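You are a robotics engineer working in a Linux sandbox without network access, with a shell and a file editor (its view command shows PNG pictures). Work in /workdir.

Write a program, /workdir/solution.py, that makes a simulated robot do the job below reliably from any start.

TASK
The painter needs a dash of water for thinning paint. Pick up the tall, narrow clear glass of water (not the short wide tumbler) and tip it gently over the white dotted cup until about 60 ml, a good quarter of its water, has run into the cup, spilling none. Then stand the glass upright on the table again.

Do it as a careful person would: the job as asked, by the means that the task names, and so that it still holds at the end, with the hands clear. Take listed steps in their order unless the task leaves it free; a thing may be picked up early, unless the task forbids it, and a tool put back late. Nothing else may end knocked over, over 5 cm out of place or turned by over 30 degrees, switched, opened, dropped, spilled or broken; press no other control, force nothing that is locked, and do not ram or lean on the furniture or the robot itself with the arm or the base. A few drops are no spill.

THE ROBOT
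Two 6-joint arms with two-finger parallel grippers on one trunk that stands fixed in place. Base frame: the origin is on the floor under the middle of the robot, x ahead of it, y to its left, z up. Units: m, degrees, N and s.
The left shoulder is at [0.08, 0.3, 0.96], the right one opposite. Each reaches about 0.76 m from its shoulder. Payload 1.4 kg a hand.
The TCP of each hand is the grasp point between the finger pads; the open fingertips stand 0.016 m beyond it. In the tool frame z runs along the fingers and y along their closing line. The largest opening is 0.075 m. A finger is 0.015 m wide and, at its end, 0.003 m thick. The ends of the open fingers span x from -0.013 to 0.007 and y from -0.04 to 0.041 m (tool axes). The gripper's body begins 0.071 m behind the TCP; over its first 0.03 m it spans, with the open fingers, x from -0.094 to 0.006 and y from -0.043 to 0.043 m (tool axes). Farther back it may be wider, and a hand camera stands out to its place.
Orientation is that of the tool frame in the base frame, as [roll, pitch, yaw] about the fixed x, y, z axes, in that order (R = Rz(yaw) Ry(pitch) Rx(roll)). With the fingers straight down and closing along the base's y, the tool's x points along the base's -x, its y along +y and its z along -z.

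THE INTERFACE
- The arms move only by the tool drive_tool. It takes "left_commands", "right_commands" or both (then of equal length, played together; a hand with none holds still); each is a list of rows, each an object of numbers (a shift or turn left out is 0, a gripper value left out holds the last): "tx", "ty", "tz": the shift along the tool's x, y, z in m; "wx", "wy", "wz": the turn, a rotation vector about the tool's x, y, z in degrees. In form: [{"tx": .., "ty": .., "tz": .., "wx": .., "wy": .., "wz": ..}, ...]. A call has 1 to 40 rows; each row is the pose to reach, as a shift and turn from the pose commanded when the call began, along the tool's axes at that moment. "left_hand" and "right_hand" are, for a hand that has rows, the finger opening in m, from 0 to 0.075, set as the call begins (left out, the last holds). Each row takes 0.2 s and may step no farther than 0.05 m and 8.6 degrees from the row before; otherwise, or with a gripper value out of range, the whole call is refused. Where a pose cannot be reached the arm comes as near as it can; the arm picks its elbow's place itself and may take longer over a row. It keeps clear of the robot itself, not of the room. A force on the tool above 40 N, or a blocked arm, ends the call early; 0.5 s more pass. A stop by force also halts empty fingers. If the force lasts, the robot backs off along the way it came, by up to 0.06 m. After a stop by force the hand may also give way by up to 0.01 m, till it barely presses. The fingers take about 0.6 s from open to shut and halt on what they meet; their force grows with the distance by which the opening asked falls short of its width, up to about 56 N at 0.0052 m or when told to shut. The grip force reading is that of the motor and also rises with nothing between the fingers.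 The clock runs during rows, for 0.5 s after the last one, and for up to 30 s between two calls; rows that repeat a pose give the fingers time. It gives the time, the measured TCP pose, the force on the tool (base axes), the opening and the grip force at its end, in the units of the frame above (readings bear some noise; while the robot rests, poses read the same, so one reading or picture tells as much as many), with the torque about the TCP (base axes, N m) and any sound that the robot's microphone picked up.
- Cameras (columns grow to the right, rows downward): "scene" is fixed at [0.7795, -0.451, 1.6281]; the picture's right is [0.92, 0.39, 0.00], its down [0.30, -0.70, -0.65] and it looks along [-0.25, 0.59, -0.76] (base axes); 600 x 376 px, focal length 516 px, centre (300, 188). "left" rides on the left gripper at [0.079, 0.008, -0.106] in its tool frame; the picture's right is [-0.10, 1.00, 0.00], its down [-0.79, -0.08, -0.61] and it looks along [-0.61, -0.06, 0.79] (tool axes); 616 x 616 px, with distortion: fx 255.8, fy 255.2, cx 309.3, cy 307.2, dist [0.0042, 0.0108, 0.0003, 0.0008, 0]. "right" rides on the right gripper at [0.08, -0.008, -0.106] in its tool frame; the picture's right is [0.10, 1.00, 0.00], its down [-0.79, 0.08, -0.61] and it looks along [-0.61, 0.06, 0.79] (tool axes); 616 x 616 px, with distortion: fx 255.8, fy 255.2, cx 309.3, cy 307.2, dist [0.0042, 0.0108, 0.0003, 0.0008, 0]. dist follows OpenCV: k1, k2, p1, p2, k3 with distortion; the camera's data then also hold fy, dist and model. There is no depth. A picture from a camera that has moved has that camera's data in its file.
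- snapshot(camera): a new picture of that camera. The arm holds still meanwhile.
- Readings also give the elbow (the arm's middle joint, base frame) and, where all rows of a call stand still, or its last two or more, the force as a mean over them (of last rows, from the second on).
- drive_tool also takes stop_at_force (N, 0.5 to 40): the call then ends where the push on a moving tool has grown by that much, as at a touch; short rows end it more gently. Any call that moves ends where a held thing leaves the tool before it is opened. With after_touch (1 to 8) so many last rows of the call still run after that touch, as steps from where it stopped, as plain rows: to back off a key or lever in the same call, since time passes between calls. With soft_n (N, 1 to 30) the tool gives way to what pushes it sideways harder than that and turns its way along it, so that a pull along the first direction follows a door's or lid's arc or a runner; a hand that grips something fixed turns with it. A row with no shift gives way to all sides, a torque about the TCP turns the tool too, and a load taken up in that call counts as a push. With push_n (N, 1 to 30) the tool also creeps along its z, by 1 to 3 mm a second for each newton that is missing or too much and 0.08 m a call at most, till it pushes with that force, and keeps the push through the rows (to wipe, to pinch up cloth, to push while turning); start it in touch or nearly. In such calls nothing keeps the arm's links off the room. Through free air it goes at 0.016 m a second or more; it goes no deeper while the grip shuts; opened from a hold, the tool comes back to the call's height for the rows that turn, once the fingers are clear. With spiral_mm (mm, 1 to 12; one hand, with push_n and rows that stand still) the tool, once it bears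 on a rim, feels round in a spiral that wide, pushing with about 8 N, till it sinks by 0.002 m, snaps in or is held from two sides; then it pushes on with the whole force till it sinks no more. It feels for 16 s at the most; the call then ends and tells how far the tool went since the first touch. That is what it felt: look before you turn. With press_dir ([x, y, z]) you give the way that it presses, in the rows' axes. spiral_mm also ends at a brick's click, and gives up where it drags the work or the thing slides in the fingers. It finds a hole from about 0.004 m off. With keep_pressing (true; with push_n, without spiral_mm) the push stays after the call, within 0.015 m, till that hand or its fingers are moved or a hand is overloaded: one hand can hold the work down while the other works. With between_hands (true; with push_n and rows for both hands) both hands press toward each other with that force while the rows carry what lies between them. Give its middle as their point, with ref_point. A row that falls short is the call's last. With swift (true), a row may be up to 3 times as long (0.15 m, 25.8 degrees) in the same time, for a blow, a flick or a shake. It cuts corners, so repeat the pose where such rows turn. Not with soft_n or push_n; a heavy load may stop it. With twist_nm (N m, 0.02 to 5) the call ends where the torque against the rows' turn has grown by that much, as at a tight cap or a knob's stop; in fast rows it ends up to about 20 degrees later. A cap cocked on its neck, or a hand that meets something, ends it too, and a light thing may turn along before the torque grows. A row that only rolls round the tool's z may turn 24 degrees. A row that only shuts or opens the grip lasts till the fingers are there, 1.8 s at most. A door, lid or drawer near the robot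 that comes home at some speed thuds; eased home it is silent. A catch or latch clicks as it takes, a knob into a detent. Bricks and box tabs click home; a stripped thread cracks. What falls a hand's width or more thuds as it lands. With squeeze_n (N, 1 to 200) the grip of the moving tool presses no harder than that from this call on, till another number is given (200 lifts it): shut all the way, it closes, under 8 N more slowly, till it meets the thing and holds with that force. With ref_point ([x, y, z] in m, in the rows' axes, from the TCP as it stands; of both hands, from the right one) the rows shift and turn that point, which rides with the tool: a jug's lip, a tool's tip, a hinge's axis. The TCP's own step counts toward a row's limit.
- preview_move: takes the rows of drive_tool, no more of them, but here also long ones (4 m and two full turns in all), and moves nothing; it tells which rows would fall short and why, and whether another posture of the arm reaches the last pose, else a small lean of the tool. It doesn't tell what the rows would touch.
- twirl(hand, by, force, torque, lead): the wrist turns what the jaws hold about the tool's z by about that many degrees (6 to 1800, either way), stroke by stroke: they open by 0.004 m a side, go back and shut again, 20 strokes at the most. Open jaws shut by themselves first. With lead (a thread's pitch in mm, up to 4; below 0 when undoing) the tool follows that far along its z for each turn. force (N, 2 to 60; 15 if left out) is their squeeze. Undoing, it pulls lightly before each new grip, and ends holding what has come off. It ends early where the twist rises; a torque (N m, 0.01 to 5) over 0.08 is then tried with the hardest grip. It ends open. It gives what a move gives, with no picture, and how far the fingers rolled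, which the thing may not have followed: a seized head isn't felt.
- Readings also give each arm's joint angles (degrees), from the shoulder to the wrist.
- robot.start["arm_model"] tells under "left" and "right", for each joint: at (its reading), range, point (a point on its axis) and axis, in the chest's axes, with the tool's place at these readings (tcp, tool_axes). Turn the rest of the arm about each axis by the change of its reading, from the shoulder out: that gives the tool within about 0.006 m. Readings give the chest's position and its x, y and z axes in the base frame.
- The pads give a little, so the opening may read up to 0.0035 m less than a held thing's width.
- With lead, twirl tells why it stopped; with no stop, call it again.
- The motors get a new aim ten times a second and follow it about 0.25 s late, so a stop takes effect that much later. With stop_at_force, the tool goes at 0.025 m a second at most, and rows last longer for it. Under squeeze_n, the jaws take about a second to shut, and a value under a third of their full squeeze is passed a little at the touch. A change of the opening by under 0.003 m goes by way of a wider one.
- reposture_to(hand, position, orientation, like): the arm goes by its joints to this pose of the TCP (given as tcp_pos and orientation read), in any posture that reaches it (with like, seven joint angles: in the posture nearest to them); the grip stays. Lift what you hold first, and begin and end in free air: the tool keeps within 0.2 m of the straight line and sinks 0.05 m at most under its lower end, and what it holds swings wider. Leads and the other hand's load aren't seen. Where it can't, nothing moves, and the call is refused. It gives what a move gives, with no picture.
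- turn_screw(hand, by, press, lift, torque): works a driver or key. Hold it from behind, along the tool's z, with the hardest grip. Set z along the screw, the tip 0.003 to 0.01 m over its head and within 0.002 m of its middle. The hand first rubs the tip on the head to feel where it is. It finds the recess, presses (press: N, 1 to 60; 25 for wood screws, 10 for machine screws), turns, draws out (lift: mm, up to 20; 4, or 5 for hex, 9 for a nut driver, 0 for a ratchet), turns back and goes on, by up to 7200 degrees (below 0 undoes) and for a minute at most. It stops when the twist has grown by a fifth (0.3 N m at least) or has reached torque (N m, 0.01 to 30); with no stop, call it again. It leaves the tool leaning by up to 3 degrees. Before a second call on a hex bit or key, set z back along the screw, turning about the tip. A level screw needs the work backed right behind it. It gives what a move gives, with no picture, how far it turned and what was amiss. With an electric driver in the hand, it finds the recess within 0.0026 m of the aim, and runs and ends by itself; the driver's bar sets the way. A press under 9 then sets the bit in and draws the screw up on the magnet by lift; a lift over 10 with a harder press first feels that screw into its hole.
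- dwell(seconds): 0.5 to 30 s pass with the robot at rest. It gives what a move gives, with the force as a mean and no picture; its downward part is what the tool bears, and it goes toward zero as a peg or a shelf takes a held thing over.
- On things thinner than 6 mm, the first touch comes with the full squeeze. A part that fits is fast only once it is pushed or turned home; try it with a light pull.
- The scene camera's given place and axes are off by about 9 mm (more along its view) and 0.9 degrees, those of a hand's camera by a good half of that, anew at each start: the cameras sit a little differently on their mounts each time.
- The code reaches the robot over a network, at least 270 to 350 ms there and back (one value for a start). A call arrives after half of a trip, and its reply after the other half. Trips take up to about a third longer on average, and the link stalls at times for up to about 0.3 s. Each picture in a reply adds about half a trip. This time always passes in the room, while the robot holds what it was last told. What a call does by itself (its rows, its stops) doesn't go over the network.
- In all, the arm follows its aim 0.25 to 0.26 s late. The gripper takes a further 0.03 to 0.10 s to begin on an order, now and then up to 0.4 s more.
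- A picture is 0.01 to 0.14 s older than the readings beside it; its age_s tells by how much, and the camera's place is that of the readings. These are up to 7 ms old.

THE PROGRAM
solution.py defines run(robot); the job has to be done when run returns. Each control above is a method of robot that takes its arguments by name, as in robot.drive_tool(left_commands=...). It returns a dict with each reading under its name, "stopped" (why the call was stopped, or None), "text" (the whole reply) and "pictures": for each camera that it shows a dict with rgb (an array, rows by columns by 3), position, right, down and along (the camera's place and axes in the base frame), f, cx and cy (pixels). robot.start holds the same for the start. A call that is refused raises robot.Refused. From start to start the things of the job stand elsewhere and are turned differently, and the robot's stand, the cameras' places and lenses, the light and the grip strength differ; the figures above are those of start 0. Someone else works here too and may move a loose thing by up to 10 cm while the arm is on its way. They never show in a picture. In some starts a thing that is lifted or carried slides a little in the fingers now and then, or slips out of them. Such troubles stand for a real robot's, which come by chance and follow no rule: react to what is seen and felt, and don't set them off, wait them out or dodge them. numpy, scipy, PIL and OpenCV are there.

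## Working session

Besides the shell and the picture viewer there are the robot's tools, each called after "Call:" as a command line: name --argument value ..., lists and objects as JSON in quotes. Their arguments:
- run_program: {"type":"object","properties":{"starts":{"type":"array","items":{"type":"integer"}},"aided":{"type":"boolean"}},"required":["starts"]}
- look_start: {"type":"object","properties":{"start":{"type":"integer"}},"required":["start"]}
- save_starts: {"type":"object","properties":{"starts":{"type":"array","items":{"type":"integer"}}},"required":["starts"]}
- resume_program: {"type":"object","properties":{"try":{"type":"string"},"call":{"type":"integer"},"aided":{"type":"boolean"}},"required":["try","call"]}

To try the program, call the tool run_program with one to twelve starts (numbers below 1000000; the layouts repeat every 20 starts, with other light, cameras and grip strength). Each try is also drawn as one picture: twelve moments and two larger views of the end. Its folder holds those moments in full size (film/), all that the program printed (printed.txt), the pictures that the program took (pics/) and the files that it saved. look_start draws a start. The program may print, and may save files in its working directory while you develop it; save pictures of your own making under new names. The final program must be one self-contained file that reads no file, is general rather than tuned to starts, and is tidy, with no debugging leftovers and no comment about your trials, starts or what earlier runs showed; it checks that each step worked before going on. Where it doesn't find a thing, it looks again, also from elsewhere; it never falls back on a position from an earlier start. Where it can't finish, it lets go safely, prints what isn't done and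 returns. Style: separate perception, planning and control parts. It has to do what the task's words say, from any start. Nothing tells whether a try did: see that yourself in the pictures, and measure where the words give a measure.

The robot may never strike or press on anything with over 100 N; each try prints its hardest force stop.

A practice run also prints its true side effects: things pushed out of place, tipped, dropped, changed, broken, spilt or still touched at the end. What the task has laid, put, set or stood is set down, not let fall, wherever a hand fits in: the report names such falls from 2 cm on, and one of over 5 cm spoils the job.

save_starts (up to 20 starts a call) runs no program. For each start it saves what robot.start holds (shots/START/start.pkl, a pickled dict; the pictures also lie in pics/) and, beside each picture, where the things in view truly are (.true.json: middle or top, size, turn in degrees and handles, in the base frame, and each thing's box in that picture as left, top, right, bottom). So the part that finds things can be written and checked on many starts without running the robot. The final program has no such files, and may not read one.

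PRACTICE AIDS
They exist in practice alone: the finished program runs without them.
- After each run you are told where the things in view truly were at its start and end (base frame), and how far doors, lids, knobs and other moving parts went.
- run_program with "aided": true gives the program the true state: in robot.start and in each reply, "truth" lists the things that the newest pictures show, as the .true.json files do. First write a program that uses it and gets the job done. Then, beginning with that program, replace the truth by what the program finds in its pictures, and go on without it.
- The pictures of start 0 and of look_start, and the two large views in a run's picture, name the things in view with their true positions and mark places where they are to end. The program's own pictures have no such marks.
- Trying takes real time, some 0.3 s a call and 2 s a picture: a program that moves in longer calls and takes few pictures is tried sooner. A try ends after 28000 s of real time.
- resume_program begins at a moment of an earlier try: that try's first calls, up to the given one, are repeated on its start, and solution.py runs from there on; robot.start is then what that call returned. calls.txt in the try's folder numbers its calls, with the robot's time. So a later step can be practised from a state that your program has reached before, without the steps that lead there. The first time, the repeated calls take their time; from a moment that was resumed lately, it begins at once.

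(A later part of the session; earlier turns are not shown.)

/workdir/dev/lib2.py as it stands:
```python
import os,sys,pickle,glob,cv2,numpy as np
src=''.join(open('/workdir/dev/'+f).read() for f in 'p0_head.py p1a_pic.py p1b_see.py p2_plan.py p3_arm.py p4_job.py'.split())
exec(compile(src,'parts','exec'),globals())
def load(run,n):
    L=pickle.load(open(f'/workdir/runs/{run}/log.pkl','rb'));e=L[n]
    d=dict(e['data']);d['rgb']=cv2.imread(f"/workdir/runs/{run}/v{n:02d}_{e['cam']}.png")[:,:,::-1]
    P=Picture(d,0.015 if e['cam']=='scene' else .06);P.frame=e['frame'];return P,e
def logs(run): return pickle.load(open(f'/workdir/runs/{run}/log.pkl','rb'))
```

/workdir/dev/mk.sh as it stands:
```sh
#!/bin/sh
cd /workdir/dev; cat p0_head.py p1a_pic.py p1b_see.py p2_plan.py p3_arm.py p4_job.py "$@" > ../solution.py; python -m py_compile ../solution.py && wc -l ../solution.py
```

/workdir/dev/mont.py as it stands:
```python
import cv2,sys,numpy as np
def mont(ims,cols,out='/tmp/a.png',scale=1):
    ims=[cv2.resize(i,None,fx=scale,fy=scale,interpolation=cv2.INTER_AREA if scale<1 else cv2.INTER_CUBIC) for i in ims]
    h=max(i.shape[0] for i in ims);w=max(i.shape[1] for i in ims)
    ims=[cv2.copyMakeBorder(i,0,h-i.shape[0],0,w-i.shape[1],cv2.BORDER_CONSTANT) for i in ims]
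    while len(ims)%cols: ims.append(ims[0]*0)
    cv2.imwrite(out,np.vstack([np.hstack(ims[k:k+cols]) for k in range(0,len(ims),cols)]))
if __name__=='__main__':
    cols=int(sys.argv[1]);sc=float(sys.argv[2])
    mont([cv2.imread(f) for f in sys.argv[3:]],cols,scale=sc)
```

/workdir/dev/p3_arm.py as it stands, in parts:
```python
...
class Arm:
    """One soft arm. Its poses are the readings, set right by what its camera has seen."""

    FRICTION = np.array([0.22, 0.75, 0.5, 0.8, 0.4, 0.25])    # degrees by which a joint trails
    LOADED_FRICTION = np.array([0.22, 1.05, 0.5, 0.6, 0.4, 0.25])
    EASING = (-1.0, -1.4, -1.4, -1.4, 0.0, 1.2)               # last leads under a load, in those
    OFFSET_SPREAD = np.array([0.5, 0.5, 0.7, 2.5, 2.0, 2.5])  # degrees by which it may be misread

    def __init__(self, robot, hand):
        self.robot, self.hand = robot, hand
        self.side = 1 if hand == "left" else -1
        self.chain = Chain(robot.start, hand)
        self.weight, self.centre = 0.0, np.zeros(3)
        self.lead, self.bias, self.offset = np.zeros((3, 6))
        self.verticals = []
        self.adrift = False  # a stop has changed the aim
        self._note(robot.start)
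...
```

View /tmp/a.png

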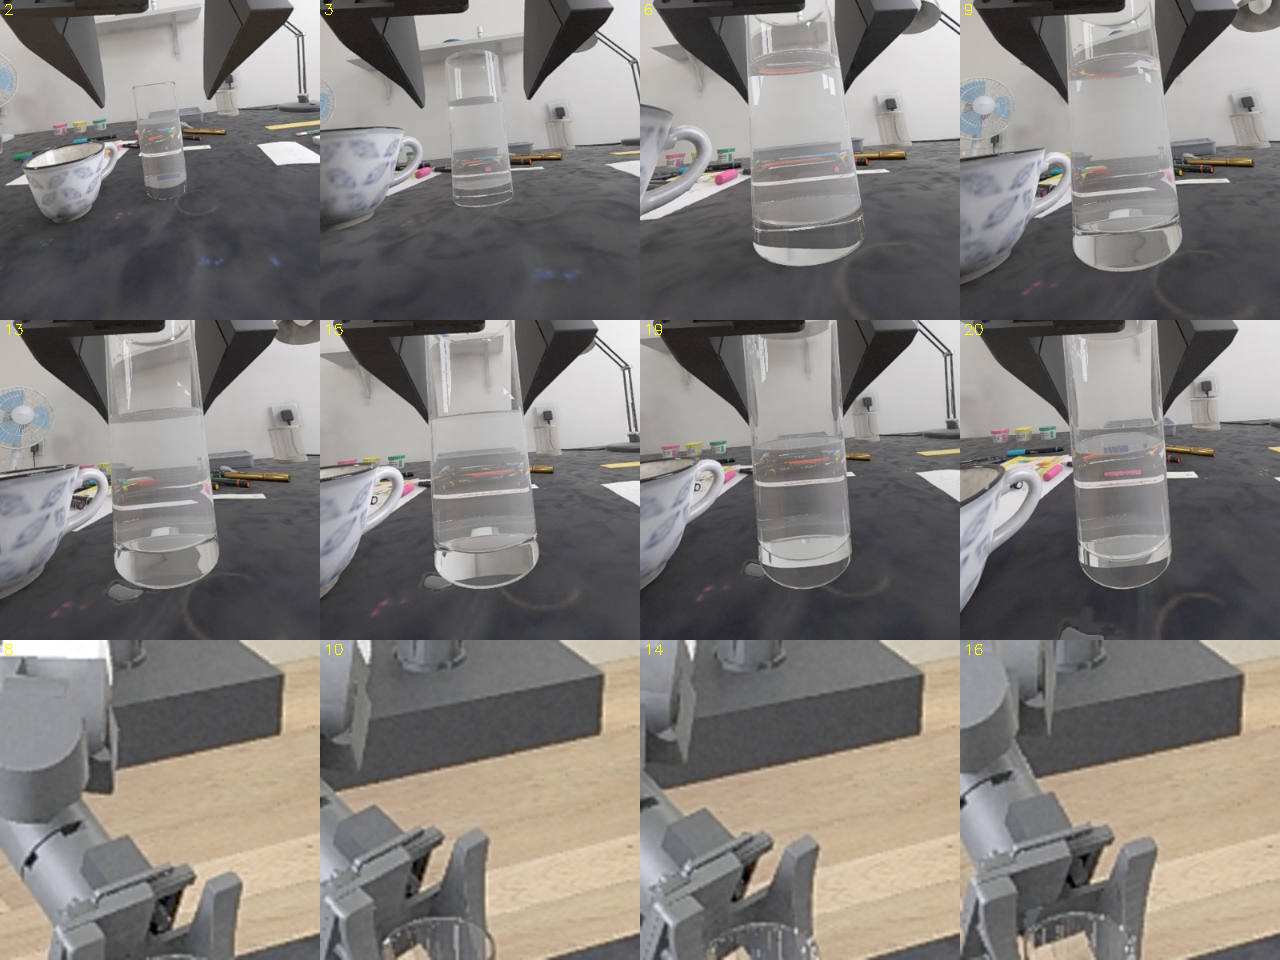

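```bash
cd /workdir/dev; cat drops.py; ls -d ../runs/*_start10* | tr '\n' ' '
```

```text
# first / last film frame round the cup, enlarged
exec(open('/workdir/dev/lib2.py').read())
from mont import mont
import json
ims=[]
for r in sys.argv[1:]:
    r=r.rstrip('/');fs=sorted(glob.glob(r+'/film/*.png'));a,b=cv2.imread(fs[0]),cv2.imread(fs[-1])
    d=json.load(open(r+'/pics/000_scene.json'));d['rgb']=cv2.imread(r+'/pics/000_scene.png')
    P=table_picture(dict(d,rgb=d['rgb'][:,:,::-1]));cup=find_cup(P)
    if cup is None: cup=Cup(logs(os.path.basename(r))[1]['cup'][0],0)
    P=Picture(d);k=a.shape[1]/d['rgb'].shape[1];c=P.project(cup.foot+(0,-.03,0.02))*k;h=0.13*d['f']/np.linalg.norm(P.position-cup.foot)*k
    M=np.array([[150/h,0,150-c[0]*150/h],[0,150/h,150-c[1]*150/h]])
    for im in (a,b):
        o=cv2.warpAffine(im,M,(300,300),flags=cv2.INTER_CUBIC);o=(255*(o/255.)**.65).astype(np.uint8)
        cv2.putText(o,os.path.basename(r)[4:],(3,14),0,.5,(0,255,255));ims.append(o)
mont(ims,4 if len(ims)<=12 else 6)
../runs/022_start1001 ../runs/022_start1004 ../runs/022_start1006 ../runs/022_start1014 ../runs/023_start1000 ../runs/023_start1002 ../runs/023_start1003 ../runs/023_start1005 ../runs/023_start1007 ../runs/023_start1008 ../runs/023_start1009 ../runs/023_start1010 ../runs/024_start1011 ../runs/024_start1012 ../runs/024_start1013 ../runs/024_start1015 ../runs/024_start1016 ../runs/024_start1017 ../runs/024_start1018 ../runs/024_start1019 ../runs/025_start1016 ../runs/026_start1016 ../runs/027_start1016 ../runs/028_start1016 ../runs/029_start1016 ../runs/030_start1016 ../runs/031_start1016 ../runs/032_start1018 ../runs/033_start1000 ../runs/034_start1013 ../runs/035_start1006 ../runs/035_start1016 ../runs/035_start1018 ../runs/036_start1000 ../runs/036_start1001 ../runs/036_start1006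 ../runs/036_start1016 ../runs/036_start1018 ../runs/037_start1000 ../runs/037_start1001 ../runs/037_start1006 ../runs/037_start1009 ../runs/037_start1014 
```

```bash
cd /workdir/dev; cat > pud.py <<'EOF'
# the table round the cup as the hand saw it at the end (last two hand pictures), brightened
import sys,glob,os,json,cv2,numpy as np
from mont import mont
ims=[]
for r in sys.argv[1:]:
    r=r.rstrip('/');hands=[f for f in sorted(glob.glob(r+'/pics/*.png')) if 'scene' not in f and '/000_' not in f]
    tipped=[i for i,f in enumerate(hands) if abs(json.load(open(f[:-4]+'.json'))['right'][2])>.4]
    for f in (hands[tipped[-1]+1],hands[-1]):
        im=cv2.rotate(cv2.imread(f),cv2.ROTATE_180)[370:616,60:556];im=np.uint8(255*(im/255.)**.6)
        im=cv2.resize(im,(400,198),interpolation=cv2.INTER_AREA).copy();cv2.putText(im,os.path.basename(r)+' '+os.path.basename(f)[:3],(3,14),0,.45,(0,255,255));ims.append(im)
mont(ims,4)
EOF
python pud.py ../runs/035_* ../runs/036_* ../runs/037_*
```

```text
(no output)
```

View /tmp/a.png

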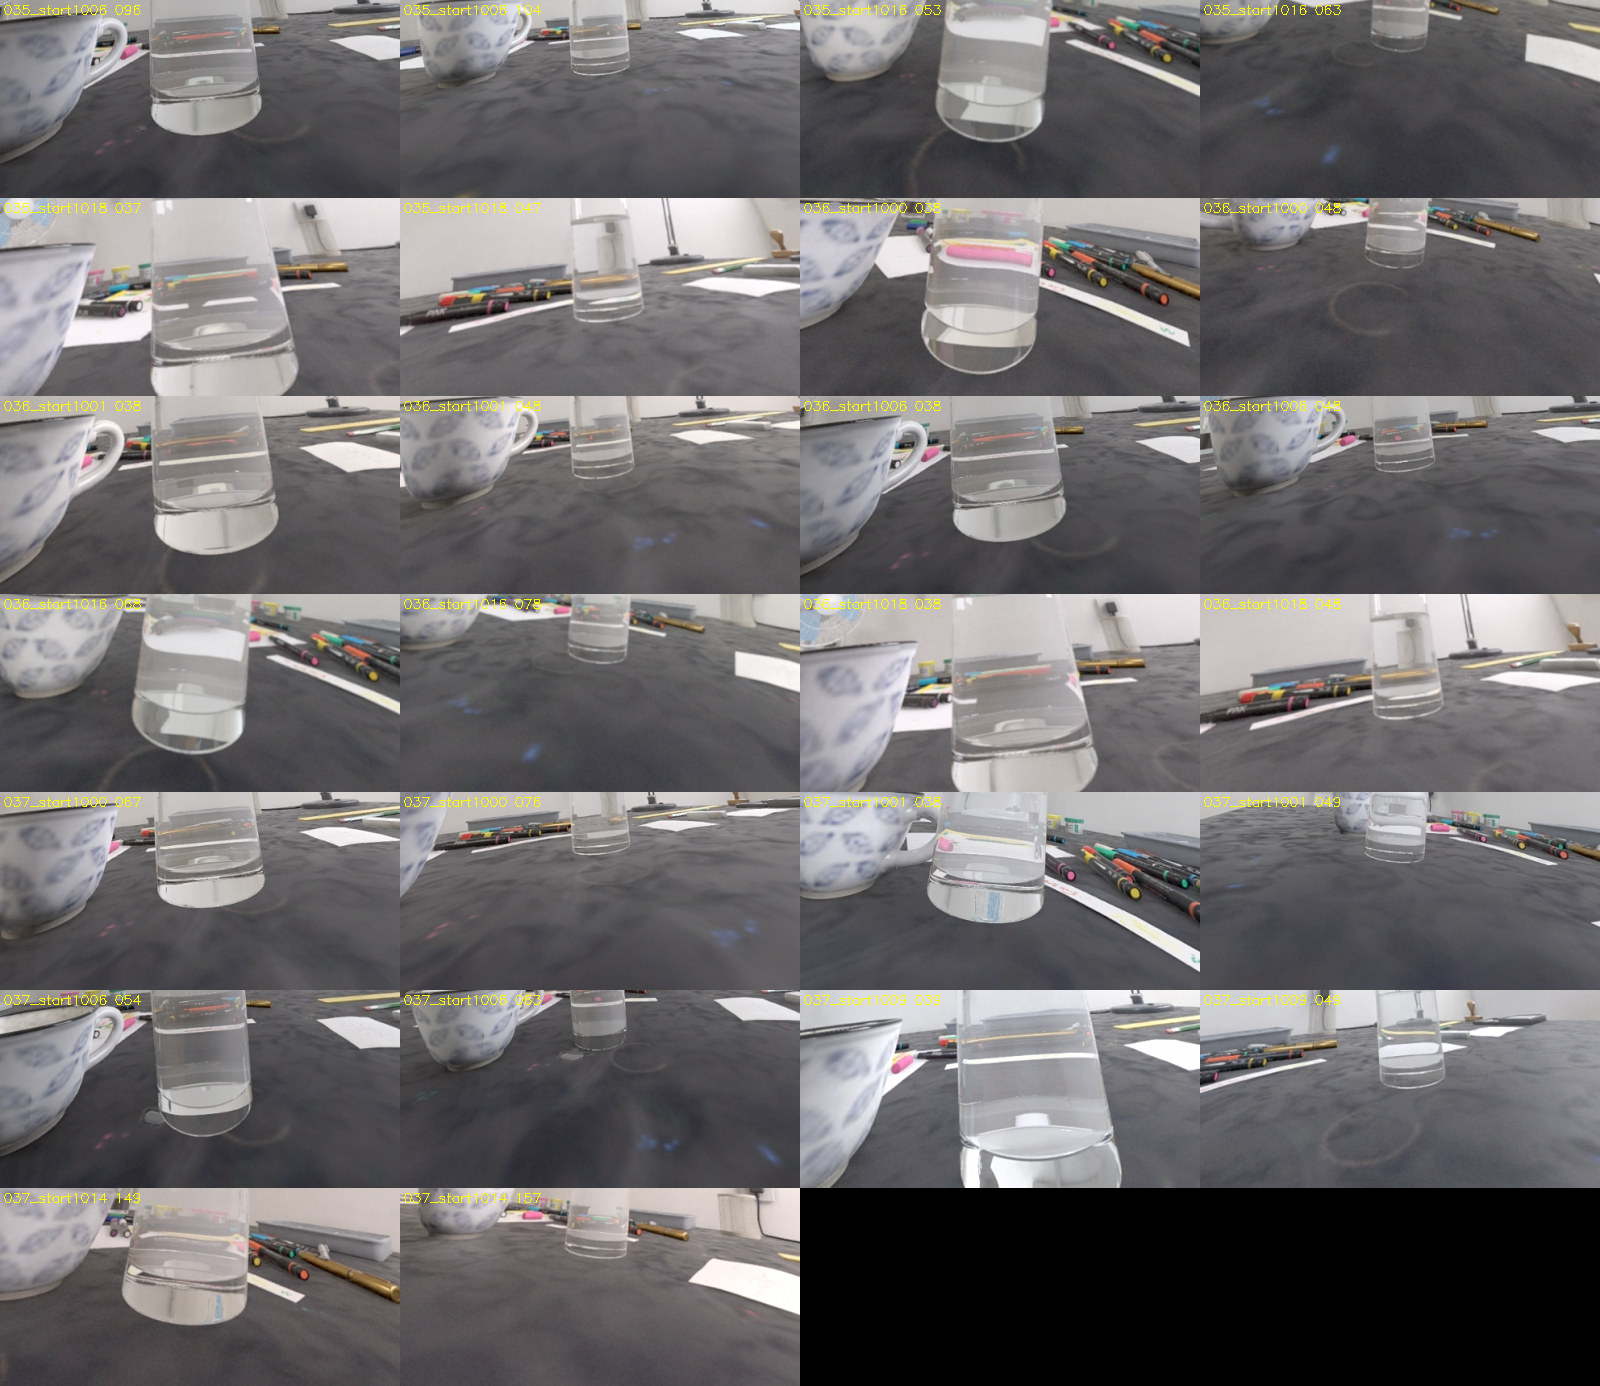

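```bash
cd /workdir/dev; sed -i 's/for f in (hands\[tipped\[-1\]+1\],hands\[-1\]):/for f in (hands[tipped[-1]+1],hands[-1])[:int(os.environ.get("N",2))]:/' pud.py; N=1 python pud.py ../runs/022_* ../runs/023_* ../runs/024_*
```

```text
(no output)
```

View /tmp/a.png

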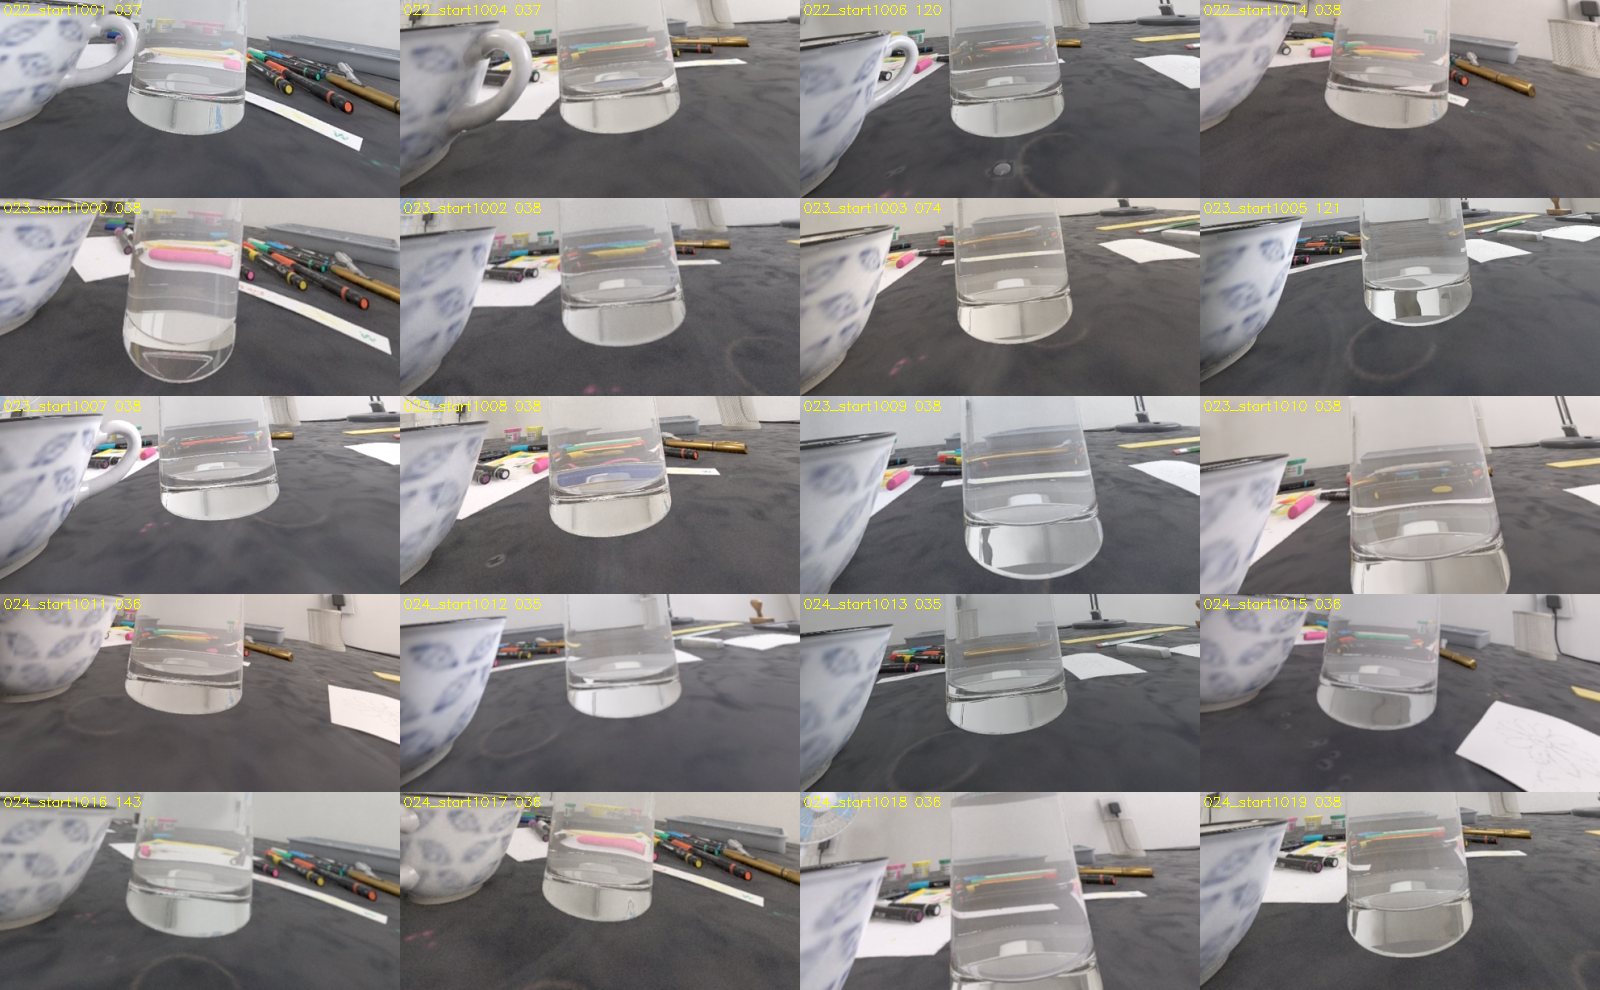

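```bash
cd /workdir/dev; python - <<'EOF'
p=open('p3_arm.py').read()
p=p.replace('''    EASING = (-1.0, -1.4, -1.4, -1.4, 0.0, 1.2)               # last leads under a load, in those
    OFFSET_SPREAD = np.array([0.5, 0.5, 0.7, 2.5, 2.0, 2.5])  # degrees by which it may be misread
''','''    OFFSET_SPREAD = np.array([0.5, 0.5, 0.7, 2.5, 2.0, 2.5])  # degrees by which it may be misread
    EASING = (-1.0, -1.4, -1.4, -1.4, 0.0, 1.2)  # last downward leads under a load, as shares of friction
''')
open('p3_arm.py','w').write(p)
EOF
./mk.sh; python -m pyflakes ../solution.py 2>&1 | head; awk 'length>108 {print FILENAME": "FNR": "length}' ../solution.py; sed -n '/def _follow/,/def run/p' ../solution.py; sed -n '/def tip/,/def fill_cup/p' ../solution.py; grep -nE "open\(|pickle|truth|trace|start [0-9]|run [0-9]|tried|trial" ../solution.py; md5sum ../solution.py
```

```text
1251 ../solution.py
python3.13: No module named pyflakes
    def _follow(self, path, weights):
        """Follow joint vectors, leading each joint by its friction and its sag under the weights."""
        friction, leads = self.FRICTION, []
        if weights.any():
            yielding = self.chain.yielding(path[-1], self.centre)
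            friction, self.bias = self.LOADED_FRICTION, np.where(yielding, 0.0, self.bias)
        for move in np.diff(np.vstack([self.q, path]), axis=0):
            self.lead = np.clip(self.lead + 3 * move, -friction, friction)
            leads.append(self.lead)
        if weights[-1]:
            # A tool that rests far off its aim counts as blocked. Coming to rest from a little
            # above, it is nearest to it: friction then bears all that it can of the weight.
            leads += [np.where(yielding, share * friction * yielding, self.lead) for share in self.EASING]
            path = np.vstack([path, [path[-1]] * len(self.EASING)])
            weights = np.r_[weights, [weights[-1]] * len(self.EASING)]
        aims = path - self.offset + self.bias - self.chain.sag(path, weights, self.centre) + leads
        self.lead, self.weight, self.goal = leads[-1], weights[-1], self.chain.forward(path[-1:])[0][0]
        self._send(self.chain.forward(aims)[0])
        if not self.propped:
            self.bias = np.clip(self.bias + 0.6 * (path[-1] - self.q), -1.5, 1.5)

    def run(self, tools, weights=None):
    def tip(self):
        """Tip the glass in one even movement till it can hold no more than is to stay in it."""
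        self.first_level = self.first_level or self.level
        left = water_ml(self.first_level) - WANTED_ML
        peak = brim_tilt(left) + self.hold_back
        rising = np.arange(peak, self.tilt + 0.5, -1.9)[::-1]
        tilts = np.r_[rising, [peak] * 7, np.arange(peak - 3, 40, -3.0)]
        before = self.weight
        self.level, self.levels_seen = level_of(left), []
        weights = np.interp(np.arange(len(tilts)) - len(rising), (-5, 3), (before, self.weight))
        self.tilt_through(tilts, weights)
        self.tilt_to(0.0)
        self.sight_grip()
        # A miss may be by chance, as when the glass has slid: a top-up allows for half of it.
        self.hold_back += min((brim_tilt(left) - brim_tilt(water_ml(self.level))) / 2, 1.5)

    def fill_cup(self):
7c53a7e46a6ed8c3a8eb90d8661bf278  ../solution.py
```

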